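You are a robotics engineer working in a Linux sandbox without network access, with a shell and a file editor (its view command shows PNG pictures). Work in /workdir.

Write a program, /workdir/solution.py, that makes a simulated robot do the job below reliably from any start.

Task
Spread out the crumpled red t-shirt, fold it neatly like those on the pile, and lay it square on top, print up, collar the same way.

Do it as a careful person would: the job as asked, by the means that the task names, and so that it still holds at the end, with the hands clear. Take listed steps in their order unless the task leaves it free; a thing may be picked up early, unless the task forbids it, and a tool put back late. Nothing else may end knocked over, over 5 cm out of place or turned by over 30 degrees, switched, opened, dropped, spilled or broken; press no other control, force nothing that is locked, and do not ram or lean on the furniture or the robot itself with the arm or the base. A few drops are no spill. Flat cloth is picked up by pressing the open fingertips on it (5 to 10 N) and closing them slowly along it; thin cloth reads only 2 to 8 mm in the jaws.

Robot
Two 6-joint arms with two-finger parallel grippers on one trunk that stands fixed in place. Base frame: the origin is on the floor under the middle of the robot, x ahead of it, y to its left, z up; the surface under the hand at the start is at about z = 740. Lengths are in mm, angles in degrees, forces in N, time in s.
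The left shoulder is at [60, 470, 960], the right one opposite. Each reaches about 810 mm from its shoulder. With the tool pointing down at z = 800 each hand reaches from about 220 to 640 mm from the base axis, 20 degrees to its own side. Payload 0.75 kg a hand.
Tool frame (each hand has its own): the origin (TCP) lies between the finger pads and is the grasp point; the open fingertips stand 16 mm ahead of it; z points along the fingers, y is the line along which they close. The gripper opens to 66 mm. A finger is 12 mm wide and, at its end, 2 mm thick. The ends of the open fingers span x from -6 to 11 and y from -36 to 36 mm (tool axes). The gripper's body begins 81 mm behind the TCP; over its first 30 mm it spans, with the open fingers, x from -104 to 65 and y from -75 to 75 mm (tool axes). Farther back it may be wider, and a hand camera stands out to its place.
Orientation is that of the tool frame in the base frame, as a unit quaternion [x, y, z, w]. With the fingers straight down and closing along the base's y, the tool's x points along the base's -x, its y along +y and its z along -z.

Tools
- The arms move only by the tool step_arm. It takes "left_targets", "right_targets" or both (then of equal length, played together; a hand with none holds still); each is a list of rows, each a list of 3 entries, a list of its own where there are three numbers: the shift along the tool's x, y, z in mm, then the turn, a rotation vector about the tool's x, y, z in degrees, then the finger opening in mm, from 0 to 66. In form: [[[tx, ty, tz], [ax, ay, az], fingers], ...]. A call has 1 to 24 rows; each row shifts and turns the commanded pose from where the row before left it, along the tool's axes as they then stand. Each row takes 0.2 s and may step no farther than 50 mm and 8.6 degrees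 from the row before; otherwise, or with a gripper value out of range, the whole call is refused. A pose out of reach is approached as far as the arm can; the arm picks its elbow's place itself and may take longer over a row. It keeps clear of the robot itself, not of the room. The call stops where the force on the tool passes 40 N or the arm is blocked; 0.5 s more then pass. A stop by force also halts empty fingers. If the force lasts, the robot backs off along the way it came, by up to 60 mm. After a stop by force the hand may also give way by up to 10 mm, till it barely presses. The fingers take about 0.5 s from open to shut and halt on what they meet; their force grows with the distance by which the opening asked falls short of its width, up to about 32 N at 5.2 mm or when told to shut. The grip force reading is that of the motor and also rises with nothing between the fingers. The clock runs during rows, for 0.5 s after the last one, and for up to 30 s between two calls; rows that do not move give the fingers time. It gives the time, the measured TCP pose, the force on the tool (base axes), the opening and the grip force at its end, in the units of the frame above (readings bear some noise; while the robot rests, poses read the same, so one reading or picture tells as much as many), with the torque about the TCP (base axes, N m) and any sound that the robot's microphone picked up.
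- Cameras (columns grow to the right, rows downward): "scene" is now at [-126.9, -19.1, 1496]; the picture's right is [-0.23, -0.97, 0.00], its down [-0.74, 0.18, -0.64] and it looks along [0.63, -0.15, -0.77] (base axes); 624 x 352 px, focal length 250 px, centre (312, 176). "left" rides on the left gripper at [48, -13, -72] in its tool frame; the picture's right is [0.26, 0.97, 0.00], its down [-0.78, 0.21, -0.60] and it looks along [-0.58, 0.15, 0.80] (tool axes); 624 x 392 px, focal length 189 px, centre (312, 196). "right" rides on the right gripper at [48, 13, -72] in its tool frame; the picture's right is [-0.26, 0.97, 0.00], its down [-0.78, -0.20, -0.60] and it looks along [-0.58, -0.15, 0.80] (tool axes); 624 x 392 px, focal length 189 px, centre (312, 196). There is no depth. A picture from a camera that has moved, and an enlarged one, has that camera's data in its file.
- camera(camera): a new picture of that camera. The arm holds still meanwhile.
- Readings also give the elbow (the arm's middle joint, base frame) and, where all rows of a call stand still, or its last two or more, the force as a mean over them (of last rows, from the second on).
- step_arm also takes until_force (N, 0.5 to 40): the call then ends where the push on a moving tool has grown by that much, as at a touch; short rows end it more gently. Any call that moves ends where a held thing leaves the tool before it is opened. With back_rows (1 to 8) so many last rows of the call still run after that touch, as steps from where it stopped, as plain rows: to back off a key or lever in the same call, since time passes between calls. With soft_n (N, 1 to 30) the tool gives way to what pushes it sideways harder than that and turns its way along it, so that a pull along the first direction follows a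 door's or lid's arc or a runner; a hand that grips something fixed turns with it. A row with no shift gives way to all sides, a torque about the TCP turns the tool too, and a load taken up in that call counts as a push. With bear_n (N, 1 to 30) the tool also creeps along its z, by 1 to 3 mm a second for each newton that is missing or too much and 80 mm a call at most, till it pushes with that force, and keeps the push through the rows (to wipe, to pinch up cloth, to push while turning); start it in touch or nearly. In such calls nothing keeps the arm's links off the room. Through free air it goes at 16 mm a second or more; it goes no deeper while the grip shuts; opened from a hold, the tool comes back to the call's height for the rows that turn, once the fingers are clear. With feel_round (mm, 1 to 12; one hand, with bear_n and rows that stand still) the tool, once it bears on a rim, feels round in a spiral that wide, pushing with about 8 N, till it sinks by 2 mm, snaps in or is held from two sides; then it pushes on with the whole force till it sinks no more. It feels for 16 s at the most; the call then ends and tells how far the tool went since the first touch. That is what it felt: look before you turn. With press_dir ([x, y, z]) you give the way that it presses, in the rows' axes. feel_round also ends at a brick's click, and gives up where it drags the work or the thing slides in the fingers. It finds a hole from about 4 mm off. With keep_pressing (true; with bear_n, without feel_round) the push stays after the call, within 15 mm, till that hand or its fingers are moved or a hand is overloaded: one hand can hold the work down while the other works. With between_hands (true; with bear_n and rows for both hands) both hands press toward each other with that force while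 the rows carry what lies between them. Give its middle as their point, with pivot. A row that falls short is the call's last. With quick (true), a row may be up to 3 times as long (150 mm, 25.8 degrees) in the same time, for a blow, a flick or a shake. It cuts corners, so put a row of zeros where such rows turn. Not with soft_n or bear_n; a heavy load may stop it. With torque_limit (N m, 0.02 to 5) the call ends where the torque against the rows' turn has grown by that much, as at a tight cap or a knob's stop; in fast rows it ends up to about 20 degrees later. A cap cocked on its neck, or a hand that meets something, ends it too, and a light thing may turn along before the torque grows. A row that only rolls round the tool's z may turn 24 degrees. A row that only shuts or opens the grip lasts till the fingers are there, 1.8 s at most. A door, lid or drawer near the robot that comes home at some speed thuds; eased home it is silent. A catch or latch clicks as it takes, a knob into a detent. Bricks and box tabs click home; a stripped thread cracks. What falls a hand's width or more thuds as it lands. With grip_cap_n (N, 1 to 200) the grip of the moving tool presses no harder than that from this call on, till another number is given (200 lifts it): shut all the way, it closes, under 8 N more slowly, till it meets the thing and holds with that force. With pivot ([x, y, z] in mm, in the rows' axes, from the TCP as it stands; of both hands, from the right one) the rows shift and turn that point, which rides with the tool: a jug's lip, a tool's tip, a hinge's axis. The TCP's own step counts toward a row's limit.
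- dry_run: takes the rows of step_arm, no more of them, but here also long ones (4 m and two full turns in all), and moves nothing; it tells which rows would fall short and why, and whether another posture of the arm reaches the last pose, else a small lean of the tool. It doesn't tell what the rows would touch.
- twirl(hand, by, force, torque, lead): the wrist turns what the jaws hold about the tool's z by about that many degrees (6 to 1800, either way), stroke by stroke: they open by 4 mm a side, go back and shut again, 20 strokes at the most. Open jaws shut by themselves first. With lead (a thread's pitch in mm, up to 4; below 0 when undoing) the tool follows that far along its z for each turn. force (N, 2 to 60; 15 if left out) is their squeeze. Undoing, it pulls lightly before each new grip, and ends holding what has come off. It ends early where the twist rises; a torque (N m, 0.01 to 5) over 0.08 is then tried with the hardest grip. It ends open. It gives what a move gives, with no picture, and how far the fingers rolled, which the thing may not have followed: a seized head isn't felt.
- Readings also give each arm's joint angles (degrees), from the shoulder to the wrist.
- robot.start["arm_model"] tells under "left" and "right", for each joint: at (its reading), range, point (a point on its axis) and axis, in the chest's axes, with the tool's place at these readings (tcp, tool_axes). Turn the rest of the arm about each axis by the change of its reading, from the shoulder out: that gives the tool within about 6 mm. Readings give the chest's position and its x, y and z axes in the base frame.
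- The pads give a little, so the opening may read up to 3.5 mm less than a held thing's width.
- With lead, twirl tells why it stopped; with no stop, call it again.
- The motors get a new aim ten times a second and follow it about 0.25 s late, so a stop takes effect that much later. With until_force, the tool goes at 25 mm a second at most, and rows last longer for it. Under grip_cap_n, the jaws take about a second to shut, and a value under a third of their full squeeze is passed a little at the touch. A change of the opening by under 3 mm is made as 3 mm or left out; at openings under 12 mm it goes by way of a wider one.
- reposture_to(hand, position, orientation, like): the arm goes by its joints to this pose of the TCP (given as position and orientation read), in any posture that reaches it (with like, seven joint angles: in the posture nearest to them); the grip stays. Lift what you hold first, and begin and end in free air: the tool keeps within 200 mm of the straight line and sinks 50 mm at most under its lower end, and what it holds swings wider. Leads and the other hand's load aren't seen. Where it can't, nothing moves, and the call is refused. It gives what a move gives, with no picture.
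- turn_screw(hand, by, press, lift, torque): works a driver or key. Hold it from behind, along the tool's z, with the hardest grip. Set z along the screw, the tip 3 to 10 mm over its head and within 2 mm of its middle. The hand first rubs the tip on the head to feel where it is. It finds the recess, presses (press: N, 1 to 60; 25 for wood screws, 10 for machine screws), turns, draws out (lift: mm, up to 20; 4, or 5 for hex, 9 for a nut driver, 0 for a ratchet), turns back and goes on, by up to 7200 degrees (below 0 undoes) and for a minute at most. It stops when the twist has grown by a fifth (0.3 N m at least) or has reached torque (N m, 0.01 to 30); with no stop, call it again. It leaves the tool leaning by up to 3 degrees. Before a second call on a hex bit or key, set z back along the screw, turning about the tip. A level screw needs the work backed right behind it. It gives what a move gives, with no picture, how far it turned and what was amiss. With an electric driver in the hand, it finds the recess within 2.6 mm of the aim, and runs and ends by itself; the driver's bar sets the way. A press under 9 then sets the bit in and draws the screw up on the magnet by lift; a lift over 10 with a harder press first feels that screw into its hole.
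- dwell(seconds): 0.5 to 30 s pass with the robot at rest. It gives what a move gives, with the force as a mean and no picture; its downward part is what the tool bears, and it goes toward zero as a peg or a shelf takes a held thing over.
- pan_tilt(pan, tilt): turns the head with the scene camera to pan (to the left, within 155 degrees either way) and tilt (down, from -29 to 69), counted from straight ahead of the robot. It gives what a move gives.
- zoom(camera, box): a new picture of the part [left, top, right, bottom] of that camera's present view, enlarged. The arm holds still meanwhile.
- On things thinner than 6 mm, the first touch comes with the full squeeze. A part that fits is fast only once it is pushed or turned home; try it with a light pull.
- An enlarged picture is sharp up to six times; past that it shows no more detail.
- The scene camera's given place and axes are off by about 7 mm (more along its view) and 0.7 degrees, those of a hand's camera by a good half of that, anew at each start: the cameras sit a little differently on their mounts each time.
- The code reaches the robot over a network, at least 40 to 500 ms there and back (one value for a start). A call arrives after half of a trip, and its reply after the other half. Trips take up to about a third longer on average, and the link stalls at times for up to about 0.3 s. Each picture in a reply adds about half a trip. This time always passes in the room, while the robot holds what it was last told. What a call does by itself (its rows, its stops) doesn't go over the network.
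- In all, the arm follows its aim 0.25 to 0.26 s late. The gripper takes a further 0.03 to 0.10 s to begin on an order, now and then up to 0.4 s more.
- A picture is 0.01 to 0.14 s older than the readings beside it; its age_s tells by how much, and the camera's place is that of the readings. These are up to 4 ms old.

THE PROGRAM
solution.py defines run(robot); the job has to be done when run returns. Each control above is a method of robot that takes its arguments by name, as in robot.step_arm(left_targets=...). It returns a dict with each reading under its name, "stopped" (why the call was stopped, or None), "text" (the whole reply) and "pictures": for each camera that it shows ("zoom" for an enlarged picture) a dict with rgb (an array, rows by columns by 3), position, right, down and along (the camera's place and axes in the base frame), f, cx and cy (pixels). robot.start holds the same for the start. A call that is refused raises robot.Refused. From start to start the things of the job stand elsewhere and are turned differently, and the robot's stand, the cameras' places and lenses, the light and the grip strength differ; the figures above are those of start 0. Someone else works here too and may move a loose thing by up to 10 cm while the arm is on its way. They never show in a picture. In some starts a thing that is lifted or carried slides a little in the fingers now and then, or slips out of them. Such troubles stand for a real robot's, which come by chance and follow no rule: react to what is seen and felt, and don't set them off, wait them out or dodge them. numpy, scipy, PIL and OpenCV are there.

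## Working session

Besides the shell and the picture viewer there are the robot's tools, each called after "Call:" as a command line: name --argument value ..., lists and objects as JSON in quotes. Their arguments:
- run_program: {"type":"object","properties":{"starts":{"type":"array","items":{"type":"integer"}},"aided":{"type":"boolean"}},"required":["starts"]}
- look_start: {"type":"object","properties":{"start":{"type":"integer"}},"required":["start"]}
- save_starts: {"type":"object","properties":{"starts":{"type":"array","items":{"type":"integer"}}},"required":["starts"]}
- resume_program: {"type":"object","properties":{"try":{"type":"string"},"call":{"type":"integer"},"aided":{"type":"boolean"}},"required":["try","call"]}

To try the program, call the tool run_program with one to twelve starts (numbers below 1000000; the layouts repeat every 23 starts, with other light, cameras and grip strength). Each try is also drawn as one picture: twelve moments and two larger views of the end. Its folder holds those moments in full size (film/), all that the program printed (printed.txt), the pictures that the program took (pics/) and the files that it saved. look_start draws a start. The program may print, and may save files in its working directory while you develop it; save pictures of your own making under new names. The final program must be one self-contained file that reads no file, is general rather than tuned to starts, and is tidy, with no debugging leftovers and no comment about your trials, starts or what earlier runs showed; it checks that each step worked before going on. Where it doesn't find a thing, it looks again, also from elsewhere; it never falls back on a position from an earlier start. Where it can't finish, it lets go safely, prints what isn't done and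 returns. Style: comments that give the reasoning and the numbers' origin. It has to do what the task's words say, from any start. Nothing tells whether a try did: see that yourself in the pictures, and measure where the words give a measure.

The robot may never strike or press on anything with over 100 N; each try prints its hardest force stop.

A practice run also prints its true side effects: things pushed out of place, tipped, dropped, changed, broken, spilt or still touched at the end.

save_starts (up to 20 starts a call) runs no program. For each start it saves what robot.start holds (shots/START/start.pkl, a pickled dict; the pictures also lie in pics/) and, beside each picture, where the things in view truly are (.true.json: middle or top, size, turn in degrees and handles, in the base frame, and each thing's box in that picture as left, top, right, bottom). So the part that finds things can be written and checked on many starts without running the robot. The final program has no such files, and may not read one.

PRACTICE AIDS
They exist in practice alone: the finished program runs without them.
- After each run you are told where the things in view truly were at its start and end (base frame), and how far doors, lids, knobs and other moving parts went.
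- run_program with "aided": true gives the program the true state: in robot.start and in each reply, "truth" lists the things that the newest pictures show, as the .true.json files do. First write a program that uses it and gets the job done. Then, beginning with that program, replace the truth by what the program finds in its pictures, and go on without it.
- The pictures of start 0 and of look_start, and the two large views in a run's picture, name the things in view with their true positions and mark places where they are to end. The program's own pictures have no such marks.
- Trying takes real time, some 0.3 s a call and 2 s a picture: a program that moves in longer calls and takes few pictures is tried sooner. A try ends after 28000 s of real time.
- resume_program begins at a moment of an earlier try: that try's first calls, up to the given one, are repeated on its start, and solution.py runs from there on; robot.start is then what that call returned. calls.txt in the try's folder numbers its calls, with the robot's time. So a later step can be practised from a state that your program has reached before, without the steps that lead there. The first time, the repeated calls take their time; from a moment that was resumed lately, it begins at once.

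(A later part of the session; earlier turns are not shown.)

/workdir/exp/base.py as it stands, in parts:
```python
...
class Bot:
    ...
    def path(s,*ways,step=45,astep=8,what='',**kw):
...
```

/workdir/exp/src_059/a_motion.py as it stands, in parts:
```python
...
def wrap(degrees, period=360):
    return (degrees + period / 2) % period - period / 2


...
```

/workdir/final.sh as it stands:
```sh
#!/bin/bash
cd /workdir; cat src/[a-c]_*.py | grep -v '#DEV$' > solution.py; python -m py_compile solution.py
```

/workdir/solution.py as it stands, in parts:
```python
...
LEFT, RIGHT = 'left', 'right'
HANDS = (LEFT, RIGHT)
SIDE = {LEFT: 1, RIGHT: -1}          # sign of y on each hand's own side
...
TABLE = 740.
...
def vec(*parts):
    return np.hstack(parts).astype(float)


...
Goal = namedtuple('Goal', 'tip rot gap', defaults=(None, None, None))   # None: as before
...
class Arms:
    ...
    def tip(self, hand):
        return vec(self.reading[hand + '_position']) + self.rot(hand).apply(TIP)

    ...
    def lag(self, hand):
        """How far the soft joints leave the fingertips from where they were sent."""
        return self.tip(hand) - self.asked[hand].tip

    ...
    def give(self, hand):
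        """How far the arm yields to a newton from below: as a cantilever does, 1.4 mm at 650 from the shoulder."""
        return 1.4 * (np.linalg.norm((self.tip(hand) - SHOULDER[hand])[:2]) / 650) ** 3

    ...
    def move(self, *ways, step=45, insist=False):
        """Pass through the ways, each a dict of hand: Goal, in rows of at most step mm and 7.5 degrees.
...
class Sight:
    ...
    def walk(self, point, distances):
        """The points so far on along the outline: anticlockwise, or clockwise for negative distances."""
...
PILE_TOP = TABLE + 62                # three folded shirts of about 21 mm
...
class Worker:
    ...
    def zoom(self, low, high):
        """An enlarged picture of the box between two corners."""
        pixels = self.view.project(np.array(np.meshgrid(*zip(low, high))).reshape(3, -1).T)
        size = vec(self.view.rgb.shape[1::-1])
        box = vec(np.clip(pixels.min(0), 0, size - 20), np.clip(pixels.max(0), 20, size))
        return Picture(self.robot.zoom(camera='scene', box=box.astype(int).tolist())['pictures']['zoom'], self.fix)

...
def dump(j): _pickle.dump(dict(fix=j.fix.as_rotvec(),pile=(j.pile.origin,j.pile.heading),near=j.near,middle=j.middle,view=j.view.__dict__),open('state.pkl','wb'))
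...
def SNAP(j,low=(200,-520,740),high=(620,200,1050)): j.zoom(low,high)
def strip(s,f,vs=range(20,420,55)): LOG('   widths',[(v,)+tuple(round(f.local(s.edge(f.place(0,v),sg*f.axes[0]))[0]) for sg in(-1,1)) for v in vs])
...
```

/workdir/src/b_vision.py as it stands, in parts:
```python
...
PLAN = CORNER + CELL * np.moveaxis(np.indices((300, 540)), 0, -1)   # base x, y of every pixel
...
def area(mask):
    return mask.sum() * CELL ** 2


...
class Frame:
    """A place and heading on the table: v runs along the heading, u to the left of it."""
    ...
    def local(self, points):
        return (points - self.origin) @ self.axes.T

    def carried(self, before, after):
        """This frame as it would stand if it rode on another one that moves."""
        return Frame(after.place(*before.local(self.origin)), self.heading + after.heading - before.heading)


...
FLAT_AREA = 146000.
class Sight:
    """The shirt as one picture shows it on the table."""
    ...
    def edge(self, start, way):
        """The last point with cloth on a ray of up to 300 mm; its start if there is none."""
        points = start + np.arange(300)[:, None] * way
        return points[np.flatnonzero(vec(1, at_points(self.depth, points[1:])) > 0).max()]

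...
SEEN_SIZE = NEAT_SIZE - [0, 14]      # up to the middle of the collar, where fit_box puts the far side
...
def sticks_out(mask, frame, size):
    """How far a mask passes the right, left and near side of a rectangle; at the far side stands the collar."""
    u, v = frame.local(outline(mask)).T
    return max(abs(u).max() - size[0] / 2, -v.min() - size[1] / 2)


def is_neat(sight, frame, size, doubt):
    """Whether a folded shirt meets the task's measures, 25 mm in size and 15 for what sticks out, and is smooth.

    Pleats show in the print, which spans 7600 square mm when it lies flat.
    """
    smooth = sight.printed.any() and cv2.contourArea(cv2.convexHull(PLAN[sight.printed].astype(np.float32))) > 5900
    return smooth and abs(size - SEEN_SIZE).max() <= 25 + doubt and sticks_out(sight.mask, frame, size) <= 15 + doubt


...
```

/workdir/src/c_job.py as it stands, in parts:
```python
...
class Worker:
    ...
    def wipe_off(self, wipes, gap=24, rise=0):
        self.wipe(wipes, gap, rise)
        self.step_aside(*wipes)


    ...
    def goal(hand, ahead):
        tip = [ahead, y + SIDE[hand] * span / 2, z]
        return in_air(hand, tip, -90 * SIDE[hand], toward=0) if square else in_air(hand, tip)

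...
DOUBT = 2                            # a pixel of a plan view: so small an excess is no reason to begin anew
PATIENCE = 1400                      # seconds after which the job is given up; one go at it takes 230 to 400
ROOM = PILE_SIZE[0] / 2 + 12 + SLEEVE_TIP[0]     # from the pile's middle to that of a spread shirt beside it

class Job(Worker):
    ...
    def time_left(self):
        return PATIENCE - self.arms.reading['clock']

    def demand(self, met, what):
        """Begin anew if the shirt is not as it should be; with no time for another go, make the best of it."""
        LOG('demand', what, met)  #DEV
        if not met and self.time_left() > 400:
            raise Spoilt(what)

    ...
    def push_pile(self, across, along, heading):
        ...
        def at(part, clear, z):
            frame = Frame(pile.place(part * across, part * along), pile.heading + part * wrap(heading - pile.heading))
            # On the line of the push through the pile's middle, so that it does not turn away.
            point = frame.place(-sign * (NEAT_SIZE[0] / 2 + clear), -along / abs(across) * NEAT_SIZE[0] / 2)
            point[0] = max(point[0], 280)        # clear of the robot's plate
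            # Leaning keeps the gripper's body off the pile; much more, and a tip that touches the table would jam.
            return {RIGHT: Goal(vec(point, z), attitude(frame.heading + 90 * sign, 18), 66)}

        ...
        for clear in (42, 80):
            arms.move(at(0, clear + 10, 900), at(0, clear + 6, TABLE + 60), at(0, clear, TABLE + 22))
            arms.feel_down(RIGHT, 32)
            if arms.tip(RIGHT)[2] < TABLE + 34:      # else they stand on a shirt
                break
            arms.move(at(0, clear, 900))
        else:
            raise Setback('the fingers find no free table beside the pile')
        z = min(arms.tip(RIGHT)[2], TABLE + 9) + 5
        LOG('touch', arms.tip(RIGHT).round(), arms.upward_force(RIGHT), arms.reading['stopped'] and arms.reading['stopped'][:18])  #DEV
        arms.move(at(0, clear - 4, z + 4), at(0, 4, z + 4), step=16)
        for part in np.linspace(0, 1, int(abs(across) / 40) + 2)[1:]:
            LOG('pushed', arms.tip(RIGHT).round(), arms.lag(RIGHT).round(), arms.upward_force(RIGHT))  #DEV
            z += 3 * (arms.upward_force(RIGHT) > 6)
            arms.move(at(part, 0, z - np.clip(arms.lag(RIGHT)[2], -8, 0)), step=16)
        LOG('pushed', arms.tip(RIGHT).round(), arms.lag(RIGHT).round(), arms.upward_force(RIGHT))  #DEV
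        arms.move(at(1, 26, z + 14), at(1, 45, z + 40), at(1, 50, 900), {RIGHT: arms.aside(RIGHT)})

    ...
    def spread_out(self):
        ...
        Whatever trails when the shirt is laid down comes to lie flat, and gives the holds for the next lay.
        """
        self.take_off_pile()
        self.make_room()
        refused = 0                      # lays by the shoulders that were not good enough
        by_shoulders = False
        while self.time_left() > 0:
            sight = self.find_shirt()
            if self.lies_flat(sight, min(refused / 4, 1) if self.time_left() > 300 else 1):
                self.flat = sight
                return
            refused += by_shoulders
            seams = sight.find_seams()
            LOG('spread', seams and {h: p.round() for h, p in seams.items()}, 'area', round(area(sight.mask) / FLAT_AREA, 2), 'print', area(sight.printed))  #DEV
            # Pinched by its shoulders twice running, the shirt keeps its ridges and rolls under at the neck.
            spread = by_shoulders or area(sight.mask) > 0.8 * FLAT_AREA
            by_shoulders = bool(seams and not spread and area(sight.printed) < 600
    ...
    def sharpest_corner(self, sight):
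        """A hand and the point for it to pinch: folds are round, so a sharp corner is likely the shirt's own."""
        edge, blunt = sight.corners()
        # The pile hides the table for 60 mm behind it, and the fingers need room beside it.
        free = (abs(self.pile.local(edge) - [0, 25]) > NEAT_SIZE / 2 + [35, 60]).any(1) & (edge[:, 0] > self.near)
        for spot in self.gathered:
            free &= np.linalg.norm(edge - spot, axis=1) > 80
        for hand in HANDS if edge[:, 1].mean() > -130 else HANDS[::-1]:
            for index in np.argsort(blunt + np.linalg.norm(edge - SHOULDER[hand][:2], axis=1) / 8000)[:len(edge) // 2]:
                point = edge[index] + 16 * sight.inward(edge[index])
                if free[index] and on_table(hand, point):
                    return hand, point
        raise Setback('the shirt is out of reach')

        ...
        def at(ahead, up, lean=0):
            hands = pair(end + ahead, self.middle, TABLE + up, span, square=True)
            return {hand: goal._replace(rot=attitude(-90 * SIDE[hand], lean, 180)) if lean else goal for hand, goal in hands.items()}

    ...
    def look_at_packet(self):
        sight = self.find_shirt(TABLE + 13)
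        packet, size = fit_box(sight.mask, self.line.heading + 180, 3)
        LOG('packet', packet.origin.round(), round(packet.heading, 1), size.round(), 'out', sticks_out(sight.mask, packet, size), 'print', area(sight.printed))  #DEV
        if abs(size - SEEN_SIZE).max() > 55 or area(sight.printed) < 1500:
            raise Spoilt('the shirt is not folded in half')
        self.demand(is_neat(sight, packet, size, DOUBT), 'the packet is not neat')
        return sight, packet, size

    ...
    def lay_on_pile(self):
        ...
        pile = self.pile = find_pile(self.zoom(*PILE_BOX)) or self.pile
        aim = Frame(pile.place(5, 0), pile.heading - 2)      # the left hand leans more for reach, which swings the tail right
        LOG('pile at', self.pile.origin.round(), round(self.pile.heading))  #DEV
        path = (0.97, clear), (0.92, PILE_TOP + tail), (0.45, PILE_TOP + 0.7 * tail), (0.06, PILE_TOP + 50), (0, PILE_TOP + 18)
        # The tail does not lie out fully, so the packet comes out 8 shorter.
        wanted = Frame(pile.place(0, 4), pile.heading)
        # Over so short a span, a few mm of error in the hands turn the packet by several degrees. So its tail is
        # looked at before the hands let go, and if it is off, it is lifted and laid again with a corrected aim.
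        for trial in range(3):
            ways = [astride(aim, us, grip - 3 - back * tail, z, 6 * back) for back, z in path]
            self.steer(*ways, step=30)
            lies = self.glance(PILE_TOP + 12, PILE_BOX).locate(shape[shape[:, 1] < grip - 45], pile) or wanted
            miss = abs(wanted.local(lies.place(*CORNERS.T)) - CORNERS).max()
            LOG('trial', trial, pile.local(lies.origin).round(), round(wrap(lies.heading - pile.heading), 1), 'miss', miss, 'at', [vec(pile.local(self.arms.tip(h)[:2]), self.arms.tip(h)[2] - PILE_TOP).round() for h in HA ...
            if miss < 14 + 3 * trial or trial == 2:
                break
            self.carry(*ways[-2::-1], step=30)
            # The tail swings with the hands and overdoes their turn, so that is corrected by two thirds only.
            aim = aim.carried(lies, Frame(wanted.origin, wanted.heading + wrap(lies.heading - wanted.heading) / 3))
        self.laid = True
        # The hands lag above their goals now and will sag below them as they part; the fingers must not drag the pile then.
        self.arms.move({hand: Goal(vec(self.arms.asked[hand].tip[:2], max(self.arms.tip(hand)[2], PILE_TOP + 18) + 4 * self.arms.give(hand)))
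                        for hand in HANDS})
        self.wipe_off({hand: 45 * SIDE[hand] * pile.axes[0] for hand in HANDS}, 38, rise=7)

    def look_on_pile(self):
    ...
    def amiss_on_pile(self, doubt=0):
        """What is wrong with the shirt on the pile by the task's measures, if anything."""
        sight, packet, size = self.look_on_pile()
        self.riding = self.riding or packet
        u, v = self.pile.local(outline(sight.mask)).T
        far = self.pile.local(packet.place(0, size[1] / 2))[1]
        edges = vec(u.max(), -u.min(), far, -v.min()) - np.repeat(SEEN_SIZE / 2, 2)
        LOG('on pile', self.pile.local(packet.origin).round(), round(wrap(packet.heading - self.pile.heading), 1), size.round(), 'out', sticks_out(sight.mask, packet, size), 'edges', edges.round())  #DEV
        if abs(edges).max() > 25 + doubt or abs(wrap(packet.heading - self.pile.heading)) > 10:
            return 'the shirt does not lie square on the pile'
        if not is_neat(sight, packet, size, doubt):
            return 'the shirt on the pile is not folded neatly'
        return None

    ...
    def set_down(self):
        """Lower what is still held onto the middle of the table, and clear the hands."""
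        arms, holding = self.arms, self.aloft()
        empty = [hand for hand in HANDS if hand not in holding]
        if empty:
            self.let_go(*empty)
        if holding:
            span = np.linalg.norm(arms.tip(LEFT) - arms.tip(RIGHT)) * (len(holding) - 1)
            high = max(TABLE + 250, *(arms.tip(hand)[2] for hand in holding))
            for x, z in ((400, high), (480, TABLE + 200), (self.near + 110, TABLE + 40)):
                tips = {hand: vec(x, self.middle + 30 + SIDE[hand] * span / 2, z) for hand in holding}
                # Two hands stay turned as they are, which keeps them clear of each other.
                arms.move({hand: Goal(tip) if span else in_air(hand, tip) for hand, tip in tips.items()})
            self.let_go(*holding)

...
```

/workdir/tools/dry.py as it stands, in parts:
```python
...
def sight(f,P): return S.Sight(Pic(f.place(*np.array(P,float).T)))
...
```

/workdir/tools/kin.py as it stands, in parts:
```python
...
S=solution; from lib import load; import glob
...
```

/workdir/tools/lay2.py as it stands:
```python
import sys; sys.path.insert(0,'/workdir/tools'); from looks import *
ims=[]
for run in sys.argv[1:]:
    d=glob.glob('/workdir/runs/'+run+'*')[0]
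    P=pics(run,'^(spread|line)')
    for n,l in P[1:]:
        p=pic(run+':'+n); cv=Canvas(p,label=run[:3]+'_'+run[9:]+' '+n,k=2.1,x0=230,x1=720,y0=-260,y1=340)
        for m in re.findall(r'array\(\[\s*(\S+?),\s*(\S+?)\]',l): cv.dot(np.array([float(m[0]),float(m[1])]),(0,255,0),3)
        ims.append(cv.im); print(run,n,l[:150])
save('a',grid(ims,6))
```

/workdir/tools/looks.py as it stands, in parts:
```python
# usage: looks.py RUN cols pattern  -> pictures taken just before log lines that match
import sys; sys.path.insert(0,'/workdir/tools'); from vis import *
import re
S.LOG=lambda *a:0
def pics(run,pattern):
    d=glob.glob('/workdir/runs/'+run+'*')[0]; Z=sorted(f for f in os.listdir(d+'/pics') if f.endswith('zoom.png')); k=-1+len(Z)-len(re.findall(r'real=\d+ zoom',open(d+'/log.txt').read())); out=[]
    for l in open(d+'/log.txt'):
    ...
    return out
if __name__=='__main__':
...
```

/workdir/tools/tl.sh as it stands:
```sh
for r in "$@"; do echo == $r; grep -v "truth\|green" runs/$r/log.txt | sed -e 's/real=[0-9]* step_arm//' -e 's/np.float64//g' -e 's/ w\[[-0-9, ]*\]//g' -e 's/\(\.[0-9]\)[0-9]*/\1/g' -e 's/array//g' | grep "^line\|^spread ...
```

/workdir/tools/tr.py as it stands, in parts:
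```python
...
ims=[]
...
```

```bash
cd /workdir; python - <<'E'
p='src/c_job.py'; s=open(p).read()
def rep(a,b):
    global s
    assert s.count(a)==1,(s.count(a),a)
    s=s.replace(a,b)
s=''.join(l for l in s.splitlines(True) if not l.strip().startswith('SNAP('))
rep("        z = min(arms.tip(RIGHT)[2], TABLE + 9) + 5\n","        z = min(arms.tip(RIGHT)[2], TABLE + 6) + 5       # a stop higher up came from the joints' friction\n")
rep("np.clip(arms.lag(RIGHT)[2], -8, 0)","np.clip(arms.lag(RIGHT)[2], -8, 3)")
rep("""        # The hands lag above their goals now and will sag below them as they part; the fingers must not drag the pile then.
        self.arms.move({hand: Goal(vec(self.arms.asked[hand].tip[:2], max(self.arms.tip(hand)[2], PILE_TOP + 18) + 4 * self.arms.give(hand)))
                        for hand in HANDS})
        self.wipe_off({hand: 45 * SIDE[hand] * pile.axes[0] for hand in HANDS}, 38, rise=7)
""","""        # The hands lag above their goals now and will sag below them as they part, and the outer fingers dip as the
        # tilted jaws open. They are lifted by as much, or they would drag the shirt and the one beneath along.
        arms = self.arms
        heights = {hand: max(arms.tip(hand)[2], PILE_TOP + 18) + 3 + 5 * arms.give(hand) for hand in HANDS}
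        arms.move({hand: Goal(vec(arms.asked[hand].tip[:2], heights[hand])) for hand in HANDS})
        self.wipe_off({hand: 40 * SIDE[hand] * pile.axes[0] for hand in HANDS}, 36, rise=15)
""")
rep("""        if abs(edges).max() > 25 + doubt or abs(""","""        # The pile is hidden now, and may have gone along with the shirt, so its edges are the less certain measure.
        if abs(edges).max() > 25 + 3 * doubt or abs(""")
rep("""            for x, z in ((400, high), (480, TABLE + 200), (self.near + 110, TABLE + 40)):
""","""            # Drawn toward the robot as it sinks, the shirt trails and does not pile up.
            for x, z in ((560, high), (self.near + 90, TABLE + 40)):
""")
open(p,'w').write(s)
E
./final.sh; awk 'length>128{print FILENAME": "FNR": "length": "$0}' solution.py; python -m pyflakes solution.py 2>/dev/null; python - <<'E'
import re,ast
s=open('/workdir/solution.py').read(); t=ast.parse(s)
names=[n.name for n in ast.walk(t) if isinstance(n,(ast.FunctionDef,ast.ClassDef))]+[x.id for n in t.body if isinstance(n,ast.Assign) for tg in n.targets for x in ast.walk(tg) if isinstance(x,ast.Name)]
print([n for n in names if len(re.findall(r'\b'+n+r'\b',s))<2])
E
```

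```text
solution.py: 100: 134:     return Goal(begin.tip + part * (end.tip - begin.tip), begin.rot * Rot.from_rotvec(part * (begin.rot.inv() * end.rot).as_rotvec()),
solution.py: 206: 134:                                         np.degrees((begin[hand].rot.inv() * end[hand].rot).magnitude()) / 7.5, 1) for hand in hands)))
solution.py: 225: 130:             reached = 1 + np.argmin([sum(np.linalg.norm(each[hand].tip - self.tip(hand)) for hand in each) for each in track[1:]])
solution.py: 507: 132:         return [local[(abs(part[:, 1 - axis]) < 0.75) & (sign * part[:, axis] > 0.55), axis] for axis in (0, 1) for sign in (-1, 1)]
solution.py: 726: 132:         ways = [{hand: shut_by(hand, part) for hand in goals} for part in ((0, 0.16, 0.32, 0.48, 0.64, 0.8, 1) if ends else (0, 1))]
solution.py: 728: 140:         press(*({hand: goal._replace(tip=goal.tip + deeper[hand] - ways[0][hand].tip) for hand, goal in way.items()} for way in ways), shut)
solution.py: 742: 129:             self.carry({hand: goal._replace(tip=goal.tip - np.clip(self.arms.lag(hand), -25, 25)) for hand, goal in way.items()},
solution.py: 880: 140:             if (abs(goal.local(self.pile.origin)) < [slack_across, slack_along]).all() and abs(wrap(goal.heading - self.pile.heading)) < 20:
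solution.py: 1019: 129:             self.carry(*({hand: in_air(hand, [x, y + side * on, top - down])} for on, down in ((50, 25), (170, 85), (265, 190))))
solution.py: 1100: 133:             return {hand: goal._replace(rot=attitude(-90 * SIDE[hand], lean, 180)) if lean else goal for hand, goal in hands.items()}
solution.py: 1105: 137:         self.carry(at(GRIP_V, GRIP_V + 24), at(GRIP_V - 50, GRIP_V - 41), at(150, 135, 5), at(60, 50, 25), at(20, 24, 32), at(0, 15, 32))
solution.py: 1127: 137:                     paths[hand] = [self.reached_along(hand, line, sign * u, v) for u, v in ((width - 14, 32), (2 * FOLD + 35 - 141, 42))]
solution.py: 1218: 131:         self.pinch({hand: on_table(hand, points[hand], line.heading + 55 * SIDE[hand], 28) for hand in HANDS}, sight, 35, thick=14)
solution.py: 1234: 161:         for ahead, up, yaw in ((0.75 * (end - there.local(lifted.origin)[1]), 118, 102), (170, 126, 88), (66, 122, 74), (34, 85, 66), (13, 50, 60), (0, 21, 60)):
solution.py: 1281: 136:         self.carry(*(astride(packet, us, grip - back, z, 8) for back, z in ((10, TABLE + 70), (60, TABLE + 150), (90, clear))), step=30)
['run']
```

```bash
cd /workdir; cp solution.py /tmp/before.py; python - <<'E'
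def edit(p,pairs):
    s=open(p).read()
    for a,b in pairs:
        assert s.count(a)==1,(s.count(a),a); s=s.replace(a,b)
    open(p,'w').write(s)
N='\n'
edit('src/a_motion.py',[
("end.tip - begin.tip), begin.rot * Rot","end.tip - begin.tip),"+N+" "*16+"begin.rot * Rot"),
(" / 7.5, 1) for hand in hands)))"," / 7.5, 1)"+N+" "*36+"for hand in hands)))"),
("for hand in each) for each in track[1:]])","for hand in each)"+N+" "*37+"for each in track[1:]])")])
edit('src/b_vision.py',[("> 0.55), axis] for axis in","> 0.55), axis]"+N+" "*16+"for axis in")])
edit('src/c_job.py',[
("for hand in goals} for part in ((0, 0.16","for hand in goals}"+N+" "*16+"for part in ((0, 0.16"),
("in way.items()} for way in ways), shut)","in way.items()}"+N+" "*16+"for way in ways), shut)"),
("-25, 25)) for hand, goal in way.items()},\n                       step=step)","-25, 25))"+N+" "*24+"for hand, goal in way.items()}, step=step)"),
("if (abs(goal.local(self.pile.origin)) < [slack_across, slack_along]).all() and abs(wrap(goal.heading - self.pile.heading)) < 20:","if ((abs(goal.local(self.pile.origin)) < [slack_across, slack_along]).all()"+N+" "*20+"and abs(wrap(goal.heading - self.pile.heading)) < 20):"),
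("top - down])} for on, down","top - down])}"+N+" "*25+"for on, down"),
("if lean else goal for hand, goal in hands","if lean else goal"+N+" "*20+"for hand, goal in hands"),
("at(150, 135, 5), at(60","at(150, 135, 5),"+N+" "*19+"at(60"),
("sign * u, v) for u, v in ((width - 14","sign * u, v)"+N+" "*35+"for u, v in ((width - 14"),
("28) for hand in HANDS}, sight, 35, thick=14)","28) for hand in HANDS},"+N+" "*19+"sight, 35, thick=14)"),
("(170, 126, 88), (66","(170, 126, 88),"+N+" "*31+"(66"),
("grip - back, z, 8) for back","grip - back, z, 8)"+N+" "*21+"for back")])
E
./final.sh; python -c "
import ast; print(ast.dump(ast.parse(open('/tmp/before.py').read()))==ast.dump(ast.parse(open('solution.py').read())))"; sed -i 's/52\*60/47*60/' exp/wall.py; ./build.sh wall; cd /tmp; rm -f log.txt; timeout 200 python /workdir/tools/kin.py 2>&1 | cut -c1-170 | grep -E -A3 'Error|lay_on_pile<|Traceback|carry<take_off' | tail -14
```

```text
True
156 t=241.0 real=0 step_arm carry<take_off_pile | r [349, -222, 1272] F[0, 0, 0] gap 2.3/30 w[0, 90, 52]
157 t=241.9 real=0 step_arm let_go<set_down | l [300, 470, 980] F[0, 0, 0] gap 30.0/0 w[0, 94, 52]
158 t=243.6 real=0 step_arm step_aside<let_go | l [300, 470, 980] F[0, 0, 0] gap 40.0/0 w[0, 94, 52]
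159 t=245.9 real=0 step_arm set_down<take_off_pile | r [532, 40, 1272] F[0, 0, 0] gap 2.3/30 w[0, 90, 52]
```

Call:
run_program --starts '[102,106]'

```text
start 102: the program ran to its end; ended at 370 s after 208 calls; force stops 0; side effects: holiday tee is still touched; picture: runs/061_start102/film.png
truly, at the start (base frame, mm): small red t-shirt middle [372.0, 67.0, 753.0], its own corners (two of the hem, then the upper outer ends) [[435.0, 193.0, 757.0], [296.0, 72.0, 741.0], [552.0, 72.0, 744.0], [395.0, 24.0, 756.0]], the middle of its top edge [396.0, 36.0, 750.0], 34% lying open; folded green t-shirt middle [370.0, -381.0, 792.0], turned -90.0 degrees; folded cream t-shirt middle [378.0, -375.0, 771.0], turned -89.0 degrees; folded green t-shirt middle [370.0, -383.0, 750.0], turned -91.0 degrees
truly, at the end (base frame, mm): small red t-shirt middle [449.0, 25.0, 747.0], its own corners (two of the hem, then the upper outer ends) [[635.0, 81.0, 752.0], [595.0, 19.0, 759.0], [351.0, -192.0, 742.0], [347.0, 31.0, 786.0]], the middle of its top edge [255.0, 47.0, 742.0], 69% lying open; folded green t-shirt middle [370.0, -381.0, 792.0], turned -90.0 degrees; folded cream t-shirt middle [378.0, -375.0, 771.0], turned -89.0 degrees; folded green t-shirt middle [370.0, -383.0, 750.0], turned -91.0 degrees
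dev time limit

start 106: the program ran to its end; ended at 417 s after 235 calls; force stops 0; side effects: holiday tee is still touched; picture: runs/061_start106/film.png
truly, at the start (base frame, mm): small red t-shirt middle [451.0, 114.0, 753.0], its own corners (two of the hem, then the upper outer ends) [[477.0, 252.0, 757.0], [376.0, 98.0, 741.0], [623.0, 167.0, 744.0], [485.0, 79.0, 756.0]], the middle of its top edge [482.0, 90.0, 750.0], 34% lying open; folded green t-shirt middle [470.0, -331.0, 792.0], turned -90.0 degrees; folded cream t-shirt middle [478.0, -325.0, 771.0], turned -89.0 degrees; folded green t-shirt middle [470.0, -333.0, 750.0], turned -91.0 degrees
truly, at the end (base frame, mm): small red t-shirt middle [395.0, 122.0, 1057.0], its own corners (two of the hem, then the upper outer ends) [[394.0, 90.0, 1288.0], [345.0, 99.0, 1048.0], [365.0, 188.0, 852.0], [445.0, 61.0, 999.0]], the middle of its top edge [428.0, 200.0, 919.0], 11% lying open
check_on_pile: the shirt does not lie square on the pile
spread_out: the fingers get no hold of the cloth
dev time limit
```

```bash
cd /workdir; for r in runs/061*; do echo == $r; grep -E '^(spread|line|strip|length|packet|trial|on pile|scooped|tail|SETBACK|   widths|pile at|thick|fold at|corners|span|trail)' $r/log.txt | sed -E 's/np\.float64//g; s/array//g; s/([0-9]\.[0-9])[0-9]+/\1/g' | uniq | cut -c1-170 | awk '!(/^packet/ && p==1){print} {p=/^packet/}'; done; python tools/lay2.py 061_start102 >/dev/null; cp view/a.png view/b.png; python tools/tr.py 061_start106; grep -A6 -E '^trial' runs/061_start106/log.txt | tail -12 | cut -c1-200
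```

```text
== runs/061_start102
pile at [ 360. -382.] 2
spread None area 0.3 print 0.0
trail 196.0
span 410.9 sag 13.8 slack 1.2
spread None area 0.6 print 0.0
trail 164.0
trail 158.0
trail 138.0
span 384.3 sag 8.6 slack 0.5
spread None area 0.6 print 0.0
trail 164.0
trail 160.0
span 392.5 sag 16.7 slack 1.9
spread {'left': ([354.,  67.]), 'right': ([ 539., -139.])} area 0.6 print 3660.0
trail 138.0
trail 148.0
trail 172.0
span 402.7 sag 20.9 slack 2.9
spread {'left': ([371.,  66.]), 'right': ([ 551., -147.])} area 0.6 print 0.0
line [659.  44.] 176.2 shown [393. 323. 318. 234.] amiss [19.4 -3.8  2.  -2.4]
spread {'left': ([298., 223.]), 'right': ([277., -84.])} area 0.9 print 0.0
trail 220.0
span 419.0 sag 78.8 slack 39.5
span 454.6 sag 52.5 slack 16.1
spread {'left': ([374.,  71.]), 'right': ([ 542., -155.])} area 0.6 print 0.0
line [673.  67.] -176.9 shown [440. 317. 318. 244.] amiss [18.5  3.1 -0.2 -1.8]
corners {'left': [[-144.0, 32.0], [-66.0, 42.0]], 'right': [[146.0, 32.0], [66.0, 70.0]]}
corners {}
fold at -223.4 94.4 92.9 shift [21. -7.] more 21.3
== runs/061_start106
pile at [ 448. -326.] 2
spread None area 0.3 print 0.0
trail 190.0
span 421.0 sag 92.5 slack 54.2
span 469.8 sag 60.4 slack 20.7
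spread {'left': ([346.,  60.]), 'right': ([ 526., -153.])} area 0.7 print 0.0
line [687.  66.] -175.8 shown [440. 315. 318. 242.] amiss [13.7  4.2 -2.6 -0.8]
corners {'left': [[-146.0, 32.0], [-66.0, 42.0]], 'right': [[144.0, 36.0], [66.0, 82.0]]}
corners {}
fold at -215.0 108.4 100.9 shift [ 45. -17.] more 44.5
fold at -82.4 94.8 94.8 shift [-8. -5.] more 8.3
   widths [(20, -85, 81), (75, -89, 99), (130, -93, 107), (185, -93, 95), (240, -91, 81), (295, -91, 87), (350, -89, 87), (405, -85, 81)]
strip [678.  60.] -175.8 length 428.0 top 92.0 all 108.0
   widths [(20, -82, 77), (75, -87, 89), (130, -93, 108), (185, -93, 106), (240, -91, 90), (295, -91, 92), (350, -89, 88), (405, -85, 82)]
strip [679.  59.] -175.8 length 429.0 top 103.0 all 111.0
   widths [(20, -83, 78), (75, -89, 92), (130, -95, 94), (185, -95, 96), (240, -93, 92), (295, -93, 92), (350, -91, 86), (405, -87, 79)]
strip [678.  57.] -175.8 length 428.0 top 95.0 all 98.0
   widths [(20, -83, 78), (75, -89, 92), (130, -95, 94), (185, -95, 96), (240, -93, 92), (295, -93, 92), (350, -91, 86), (405, -87, 79)]
strip [678.  57.] -175.8 length 428.0 top 95.0 all 98.0
length back 80.4 hem [558.4  27.7] end [566.4  28.3] heading 4.1 4.1
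packet [486.  26.] 6.2 [200. 215.] out 14.0 print 3160.0
pile at [ 448. -326.] 2
pile at [ 445. -216.] -2
packet [486.  26.] 6.2 [200. 215.] out 14.1 print 3132.0
tail 140.4 grip [518.2  29.1] tops [87. 99.] outer [ 94. 100.] begins {'left': (68.9), 'right': (-75.0)} ends {'left': (46.8), 'right': (-47.6)}
scooped [(6.5, 26.3), (8.4, 27.9)]
pile at [ 445. -216.] -2
trial 0 [15. -9.] 13.5 miss 44.0 at [([40., 31., 27.]), ([-41.,  29.,  20.])] grip 32.7
trial 1 [-27.  -2.] -3.0 miss 33.1 at [([37., 41., 29.]), ([-61.,  32.,  20.])] grip 32.7
trial 2 [15. 12.] -10.5 miss 37.7 at [([50., 56., 23.]), ([-33.,  41.,  19.])] grip 32.7
on pile [16. 11.] -6.0 [183. 211.] out 13.0 edges [ 34. -15.   8.  -8.]
SETBACK check_on_pile the shirt does not lie square on the pile
pile at [ 448. -203.] 5
pile at [ 414. -332.] -6
spread None area 0.2 print 0.0
SETBACK spread_out the fingers get no hold of the cloth
pile at [ 414. -332.] -5
spread None area 0.2 print 0.0
trail 100.0
trail 262.0
trail 158.0
SETBACK in spread, going on with ['right']
156 t=272.0 real=16 step_arm carry<steer | l [371, -142, 951] F[6, -12, 1] gap 6.1/25 w[10, 56, 47] | r [360, -223, 950] F[1, 1, 4] gap 8.0/26 w[3, 42, 46]
157 t=273.4 real=17 step_arm carry<steer | l [435, -154, 916] F[-11, 17, -1] gap 6.1/25 w[17, 42, 36] | r [417, -241, 896] F[-7, -3, 0] gap 8.0/26 w[10, 35, 32]
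158 t=275.0 real=21 step_arm carry<steer | l [489, -167, 849] F[-10, 10, 6] gap 6.1/25 w[48, 19, 0] | r [475, -251, 852] F[-8, -3, 0] gap 8.0/26 w[15, 32, 23]
159 t=276.3 real=26 step_arm carry<steer | l [502, -167, 825] F[-8, 8, 9] gap 6.1/25 w[60, 16, -13] | r [485, -250, 821] F[-8, -2, 3] gap 8.0/25 w[18, 28, 19]
--
trial 2 [15. 12.] -10.5 miss 37.75736215838502 at [array([50., 56., 23.]), array([-33.,  41.,  19.])] grip 32.76310811842424
161 t=277.9 real=27 step_arm lay_on_pile<attempt | l [503, -165, 821] F[7, -8, -6] gap 6.1/25 w[68, 15, -21] | r [485, -250, 821] F[-6, -2, -2] gap 8.0/26 w[17, 29, 20]
162 t=279.9 real=28 step_arm wipe<wipe_off | l [502, -117, 863] F[1, -2, -5] gap 36.1/0 w[24, 40, 24] | r [483, -292, 869] F[-3, -1, -5] gap 35.7/0 w[17, 38, 16]
163 t=283.9 real=9 step_arm step_aside<wipe_off | l [306, 464, 977] F[8, 0, 2] gap 40.3/0 w[1, 77, 0] | r [303, -468, 980] F[8, 1, 2] gap 39.9/0 w[0, 77, 0]
164 t= real=1 zoom zoom<search
on pile [16. 11.] -6.0 [183. 211.] out 13.038764234540622 edges [ 34. -15.   8.  -8.]
demand the shirt does not lie square on the pile False
```

View /workdir/view/b.png

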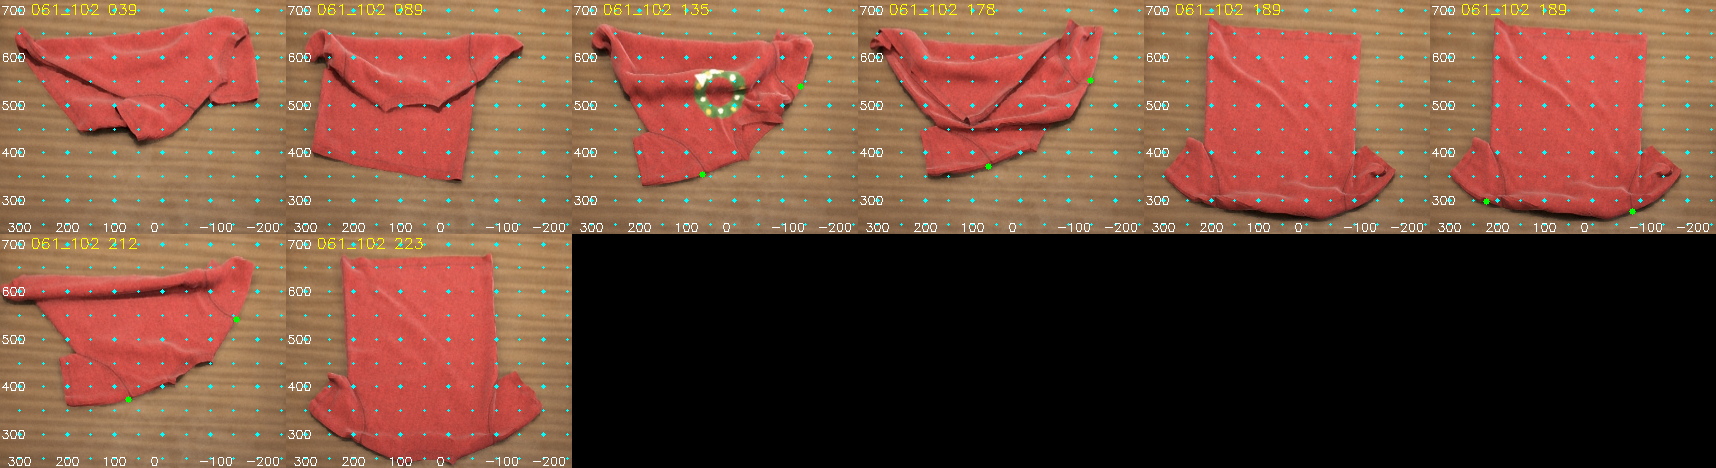

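View /workdir/view/a.png

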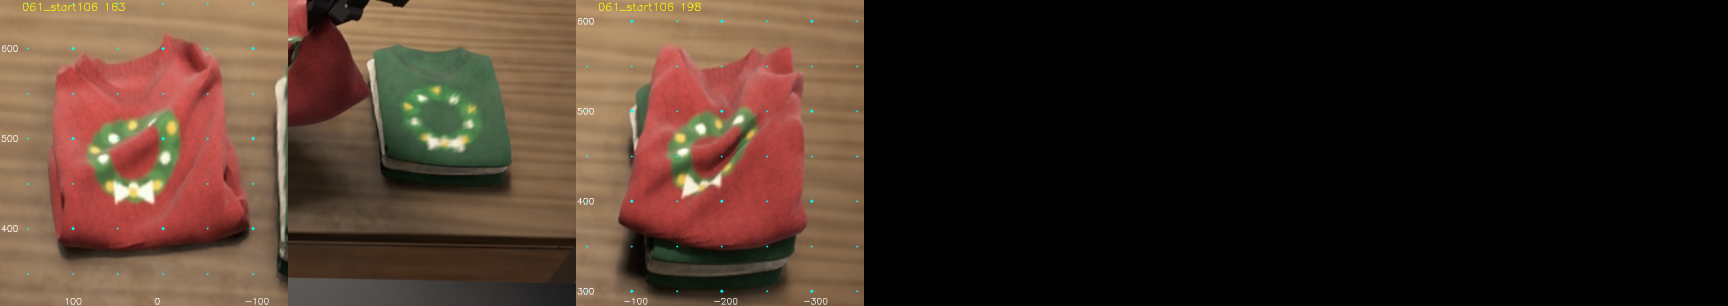

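```bash
cd /workdir; cat > tools/hull.py <<'E'
import sys; sys.path.insert(0,'/workdir/tools'); from looks import *
for run in sys.argv[1:]:
    o=[]
    for pat,z in(('^packet',753),('^on pile',814)):
        n=pics(run,pat)[0][0]; g=S.Sight(pic(run+':'+n),z); o.append(round(cv2.contourArea(cv2.convexHull(S.PLAN[g.printed].astype(np.float32)))))
    print(run,o)
E
python tools/hull.py 061_start106 060_start100 060_start94 059_start89 059_start85 058_start76 058_start69 057_start67 057_start68 056_start64 055_start65
python - <<'E'
p='src/c_job.py'; s=open(p).read()
def rep(a,b):
    global s
    assert s.count(a)==1,(s.count(a),a)
    s=s.replace(a,b)
rep("        for trial in range(3):\n","        for trial in range(6):\n")
rep("if miss < 14 + 3 * trial or trial == 2:","if miss < min(14 + 3 * trial, 22) or trial == 5:")
rep("""            # The tail swings with the hands and overdoes their turn, so that is corrected by two thirds only.
            aim = aim.carried(lies, Frame(wanted.origin, wanted.heading + wrap(lies.heading - wanted.heading) / 3))
""","""            # The tail swings with the hands and overdoes their shift and turn, so only a part of each is corrected.
            shift, turn = (0.8, 0.6) if trial == 0 else (0.5, 0.4)
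            aim = aim.carried(lies, Frame(lies.origin + shift * (wanted.origin - lies.origin),
                                          lies.heading + turn * wrap(wanted.heading - lies.heading)))
""")
rep("min(refused / 4, 1) if self.time_left() > 300 else 1)","min(refused / 4, 1))")
rep("PATIENCE = 1400                      # seconds after which the job is given up; one go at it takes 230 to 400\n",
    "ONE_GO = 500                         # seconds that it takes at most to spread out, fold and lay the shirt\nPATIENCE = 4 * ONE_GO                # after this the job is given up\n")
rep("self.time_left() > 400:","self.time_left() > ONE_GO:")
open(p,'w').write(s)
E
awk '/SETBACK check_on_pile/{f=1} f' runs/061_start106/log.txt | grep -E 'press<|hover|!!|SETBACK' | cut -c1-130 | sed -n 5,40p; python tools/looks.py 061_start106 4 '^spread' '-2:'
```

```text
061_start106 [6238, 5058]
060_start100 [7312, 7344]
060_start94 [7126, 6820]
059_start89 [7448, 6808]
059_start85 [7138, 6168]
058_start76 [7502, 7974]
058_start69 [7980, 6768]
057_start67 [7698, 5128]
057_start68 [7522, 5672]
056_start64 [7352, 7596]
055_start65 [7422, 5680]
172 t=294.1 real=12 step_arm press<press_and_shut | r [534, -275, 805] F[3, 2, 9] gap 35.7/0 w[-1, 64, 22]
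173 t=296.0 real=21 step_arm press<press_and_shut | r [535, -270, 805] F[10, 6, 13] gap 5.3/21 w[0, 63, 22]
    !! stopped in row 6 (right hand): the force on the tool changed by as much as was asked; the commanded pose now lies on the ro
192 t=339.8 real=4 step_arm hover<pinch | l [514, 81, 790] F[4, -3, 3] gap 36.1/0 w[1, 67, 0]
194 t=341.7 real=6 step_arm press<press_and_shut | l [512, 81, 743] F[4, -2, 13] gap 36.1/0 w[1, 62, -1]
195 t=343.1 real=11 step_arm press<press_and_shut | l [506, 74, 743] F[-12, 7, 7] gap 0.0/26 w[1, 61, 0]
197 t=346.2 real=9 step_arm hover<pinch | l [507, 81, 792] F[3, -2, 3] gap 44.5/0 w[1, 66, 0]
198 t=347.6 real=4 step_arm press<press_and_shut | l [503, 83, 743] F[4, -1, 13] gap 44.1/0 w[1, 60, 0]
199 t=349.0 real=10 step_arm press<press_and_shut | l [497, 74, 743] F[-9, 2, 6] gap 0.0/26 w[2, 59, 0]
201 t=351.8 real=14 step_arm hover<pinch | l [496, 81, 792] F[2, -2, 4] gap 52.4/0 w[1, 64, 1]
202 t=353.1 real=8 step_arm press<press_and_shut | l [496, 80, 746] F[2, -3, 7] gap 52.4/0 w[1, 58, 0]
203 t=354.5 real=16 step_arm press<press_and_shut | l [495, 77, 744] F[-4, 3, 11] gap 0.0/22 w[1, 57, 0]
SETBACK spread_out the fingers get no hold of the cloth
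210 t=365.1 real=4 step_arm hover<pinch | l [329, 109, 794] F[2, -2, 4] gap 35.7/0 w[1, 54, 0]
212 t=366.9 real=7 step_arm press<press_and_shut | l [326, 112, 747] F[2, -1, 16] gap 35.3/0 w[1, 46, -1]
213 t=368.8 real=20 step_arm press<press_and_shut | l [324, 110, 747] F[0, -1, 13] gap 3.4/33 w[1, 46, -1]
220 t=386.4 real=21 step_arm hover<pinch | r [424, -53, 800] F[-3, -4, 3] gap 39.9/0 w[0, 72, 0]
222 t=388.2 real=8 step_arm press<press_and_shut | r [422, -50, 744] F[4, 3, 3] gap 39.9/0 w[0, 64, 0]
223 t=389.2 real=6 step_arm press<press_and_shut | r [423, -49, 742] F[0, 0, 11] gap 39.9/0 w[0, 64, 0]
224 t=390.6 real=9 step_arm press<press_and_shut | r [425, -48, 741] F[4, 3, 12] gap 4.9/13 w[0, 63, 0]
231 t=408.0 real=25 step_arm hover<pinch | l [344, -35, 793] F[2, -4, 4] gap 39.9/0 w[1, 74, 0]
SETBACK in spread, going on with ['right']
```

View /workdir/view/a.png

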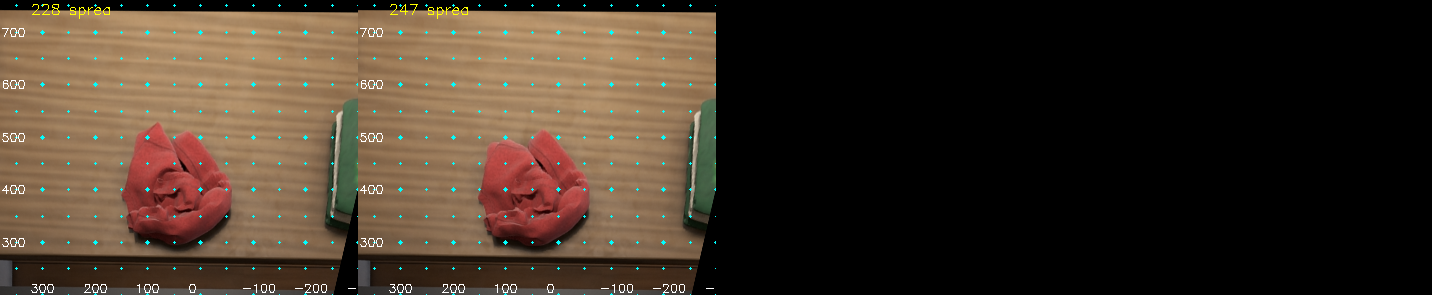

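```bash
cd /workdir; python - <<'E'
def edit(p,pairs):
    s=open(p).read()
    for a,b in pairs:
        assert s.count(a)==1,(s.count(a),a); s=s.replace(a,b)
    open(p,'w').write(s)
edit('src/b_vision.py',[('''def is_neat(sight, frame, size, doubt):
    """Whether a folded shirt meets the task's measures, 25 mm in size and 15 for what sticks out, and is smooth.

    Pleats show in the print, which spans 7600 square mm when it lies flat.
    """
    smooth = sight.printed.any() and cv2.contourArea(cv2.convexHull(PLAN[sight.printed].astype(np.float32))) > 5900
    return smooth and abs(size - SEEN_SIZE).max() <= 25 + doubt and sticks_out(sight.mask, frame, size) <= 15 + doubt
''','''def smoothness(sight):
    """Pleats show in the print: the share of the 7600 square mm that it spans when it lies flat."""
    return cv2.contourArea(cv2.convexHull(PLAN[sight.printed].astype(np.float32))) / 7600 if sight.printed.any() else 0


def is_neat(sight, frame, size, doubt):
    """Whether a folded shirt is smooth and meets the task's measures, 25 mm in size and 15 for what sticks out."""
    return (smoothness(sight) > 0.78 and abs(size - SEEN_SIZE).max() <= 25 + doubt
            and sticks_out(sight.mask, frame, size) <= 15 + doubt)
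''')])
edit('src/c_job.py',[("""        self.demand(is_neat(sight, packet, size, DOUBT), 'the packet is not neat')
""","""        # Carrying only deepens a pleat, so here the packet has to be smoother than on the pile.
        self.demand(is_neat(sight, packet, size, DOUBT) and smoothness(sight) > 0.87, 'the packet is not neat')
"""),
("""        for spot in self.gathered:
""","""        if area(sight.mask) < 0.27 * FLAT_AREA:      # so small a heap is tall, and its far outline is not on the table
            free &= edge[:, 0] < edge[:, 0].mean() + 30
        for spot in self.gathered:
""")])
E
./final.sh; cp solution.py exp/final_062.py; cat solution.py src/dev_log.py exp/wall.py > /tmp/s.py; cp /tmp/s.py solution.py; cd /tmp; rm -f log.txt; timeout 200 python /workdir/tools/kin.py 2>&1 | cut -c1-130 | (head -6; echo ...; tail -3); cd /workdir; python - <<'E'
import sys; sys.path.insert(0,'/workdir/tools'); from looks import *
j=S.Job.__new__(S.Job); j.pile=S.Frame([414,-332],-5); j.near=278; j.gathered=[]
for a in('061_start106:228','061_start102:%s'%pics('061_start102','^spread')[0][0]):
    g=S.Sight(pic(a)); print(S.area(g.mask)/S.FLAT_AREA,j.sharpest_corner(g))
E
sed 's/^PATIENCE = 4 \* ONE_GO  /PATIENCE = 320         /' exp/final_062.py > solution.py; diff exp/final_062.py solution.py; grep -c -E 'LOG|#DEV|SNAP|dump\(' solution.py
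```

```text
{'left': array([374.57199759,  37.76847323]), 'right': array([ 542.61444958, -196.80683084])} False
True
turn_corners: the corners of the hem do not stay turned over
the corners of the hem do not stay turned over
The shirt lies folded on the pile.
1 t=0.0 real=0 pan_tilt turn_head
...
161 t=249.9 real=0 step_arm let_go<set_down | r [326, 40, 780] F[0, 0, 0] gap 30.0/0 w[0, 90, 52]
162 t=253.6 real=0 step_arm step_aside<let_go | r [300, -470, 980] F[0, 0, 0] gap 40.0/0 w[0, 90, 52]

0.2395890410958904 ('left', array([336.85066011, 122.67086591]))
0.3575068493150685 ('left', array([428.65022565, 197.01609767]))
812c812
< PATIENCE = 4 * ONE_GO                # after this the job is given up
---
> PATIENCE = 320                       # after this the job is given up
0
```

```bash
cd /workdir; sed -i 's/^PATIENCE = 320 /PATIENCE = 305 /' solution.py; python -m py_compile solution.py; diff exp/final_062.py solution.py
```

```text
812c812
< PATIENCE = 4 * ONE_GO                # after this the job is given up
---
> PATIENCE = 305                       # after this the job is given up
```

Call:
run_program --starts '[118,124]'

```text
start 118: the program ran to its end; ended at 348 s after 178 calls; force stops 1, the hardest at 40 N; side effects: none; picture: runs/062_start118/film.png
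truly, at the start (base frame, mm): small red t-shirt middle [413.0, 23.0, 753.0], its own corners (two of the hem, then the upper outer ends) [[463.0, 155.0, 757.0], [337.0, 20.0, 741.0], [591.0, 46.0, 744.0], [441.0, -17.0, 756.0]], the middle of its top edge [440.0, -6.0, 750.0], 35% lying open; low laundry basket middle [640.0, 520.0, 777.0], turned -87.0 degrees; folded green t-shirt middle [370.0, -331.0, 792.0], turned -90.0 degrees; folded cream t-shirt middle [378.0, -325.0, 771.0], turned -89.0 degrees; folded green t-shirt middle [370.0, -333.0, 750.0], turned -91.0 degrees
truly, at the end (base frame, mm): small red t-shirt middle [364.0, -360.0, 820.0], its own corners (two of the hem, then the upper outer ends) [[435.0, -255.0, 804.0], [389.0, -378.0, 813.0], [370.0, -370.0, 815.0], [349.0, -312.0, 807.0]], the middle of its top edge [416.0, -349.0, 844.0], 26% lying open; folded green t-shirt middle [374.0, -336.0, 792.0], turned -90.0 degrees; folded cream t-shirt middle [383.0, -334.0, 771.0], turned -88.0 degrees; folded green t-shirt middle [378.0, -335.0, 750.0], turned -89.0 degrees; low laundry basket middle [640.0, 520.0, 777.0], turned -87.0 degrees
fold_in_half: a move ended early: stopped in row 4 (left hand): the held thing left the tool; the commanded pose is now the measured one
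Not done: the shirt does not lie square on the pile.

start 124: the program ran to its end; ended at 309 s after 186 calls; force stops 1, the hardest at 40 N; side effects: none; picture: runs/062_start124/film.png
truly, at the start (base frame, mm): small red t-shirt middle [398.0, 82.0, 753.0], its own corners (two of the hem, then the upper outer ends) [[429.0, 219.0, 757.0], [323.0, 69.0, 741.0], [571.0, 129.0, 744.0], [430.0, 46.0, 756.0]], the middle of its top edge [428.0, 57.0, 750.0], 34% lying open; folded green t-shirt middle [420.0, -331.0, 792.0], turned -90.0 degrees; folded cream t-shirt middle [428.0, -325.0, 771.0], turned -89.0 degrees; folded green t-shirt middle [420.0, -333.0, 750.0], turned -91.0 degrees
truly, at the end (base frame, mm): small red t-shirt middle [400.0, -350.0, 819.0], its own corners (two of the hem, then the upper outer ends) [[463.0, -349.0, 809.0], [442.0, -404.0, 823.0], [424.0, -354.0, 816.0], [409.0, -385.0, 813.0]], the middle of its top edge [508.0, -359.0, 804.0], 26% lying open; folded green t-shirt middle [412.0, -345.0, 792.0], turned -97.0 degrees; folded cream t-shirt middle [417.0, -348.0, 771.0], turned -95.0 degrees; folded green t-shirt middle [414.0, -348.0, 750.0], turned -97.0 degrees
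The shirt lies folded on the pile.
```

```bash
cd /workdir; cp exp/final_062.py solution.py; python -m py_compile solution.py && grep -n '^PATIENCE' solution.py; grep -n -i -B1 -A1 'left the tool\|40 N' runs/062_start118/calls.txt runs/062_start124/calls.txt | cut -c1-200 | head -20; python - <<'E'
import glob,cv2,numpy as np
ims=[]
for r in('062_start118','062_start124'):
    f=sorted(glob.glob('/workdir/runs/%s/pics/*zoom.png'%r))[-1]; ims.append(cv2.resize(cv2.imread(f),(700,500)))
cv2.imwrite('/workdir/view/a.png',np.hstack(ims))
E
```

```text
812:PATIENCE = 4 * ONE_GO                # after this the job is given up
```

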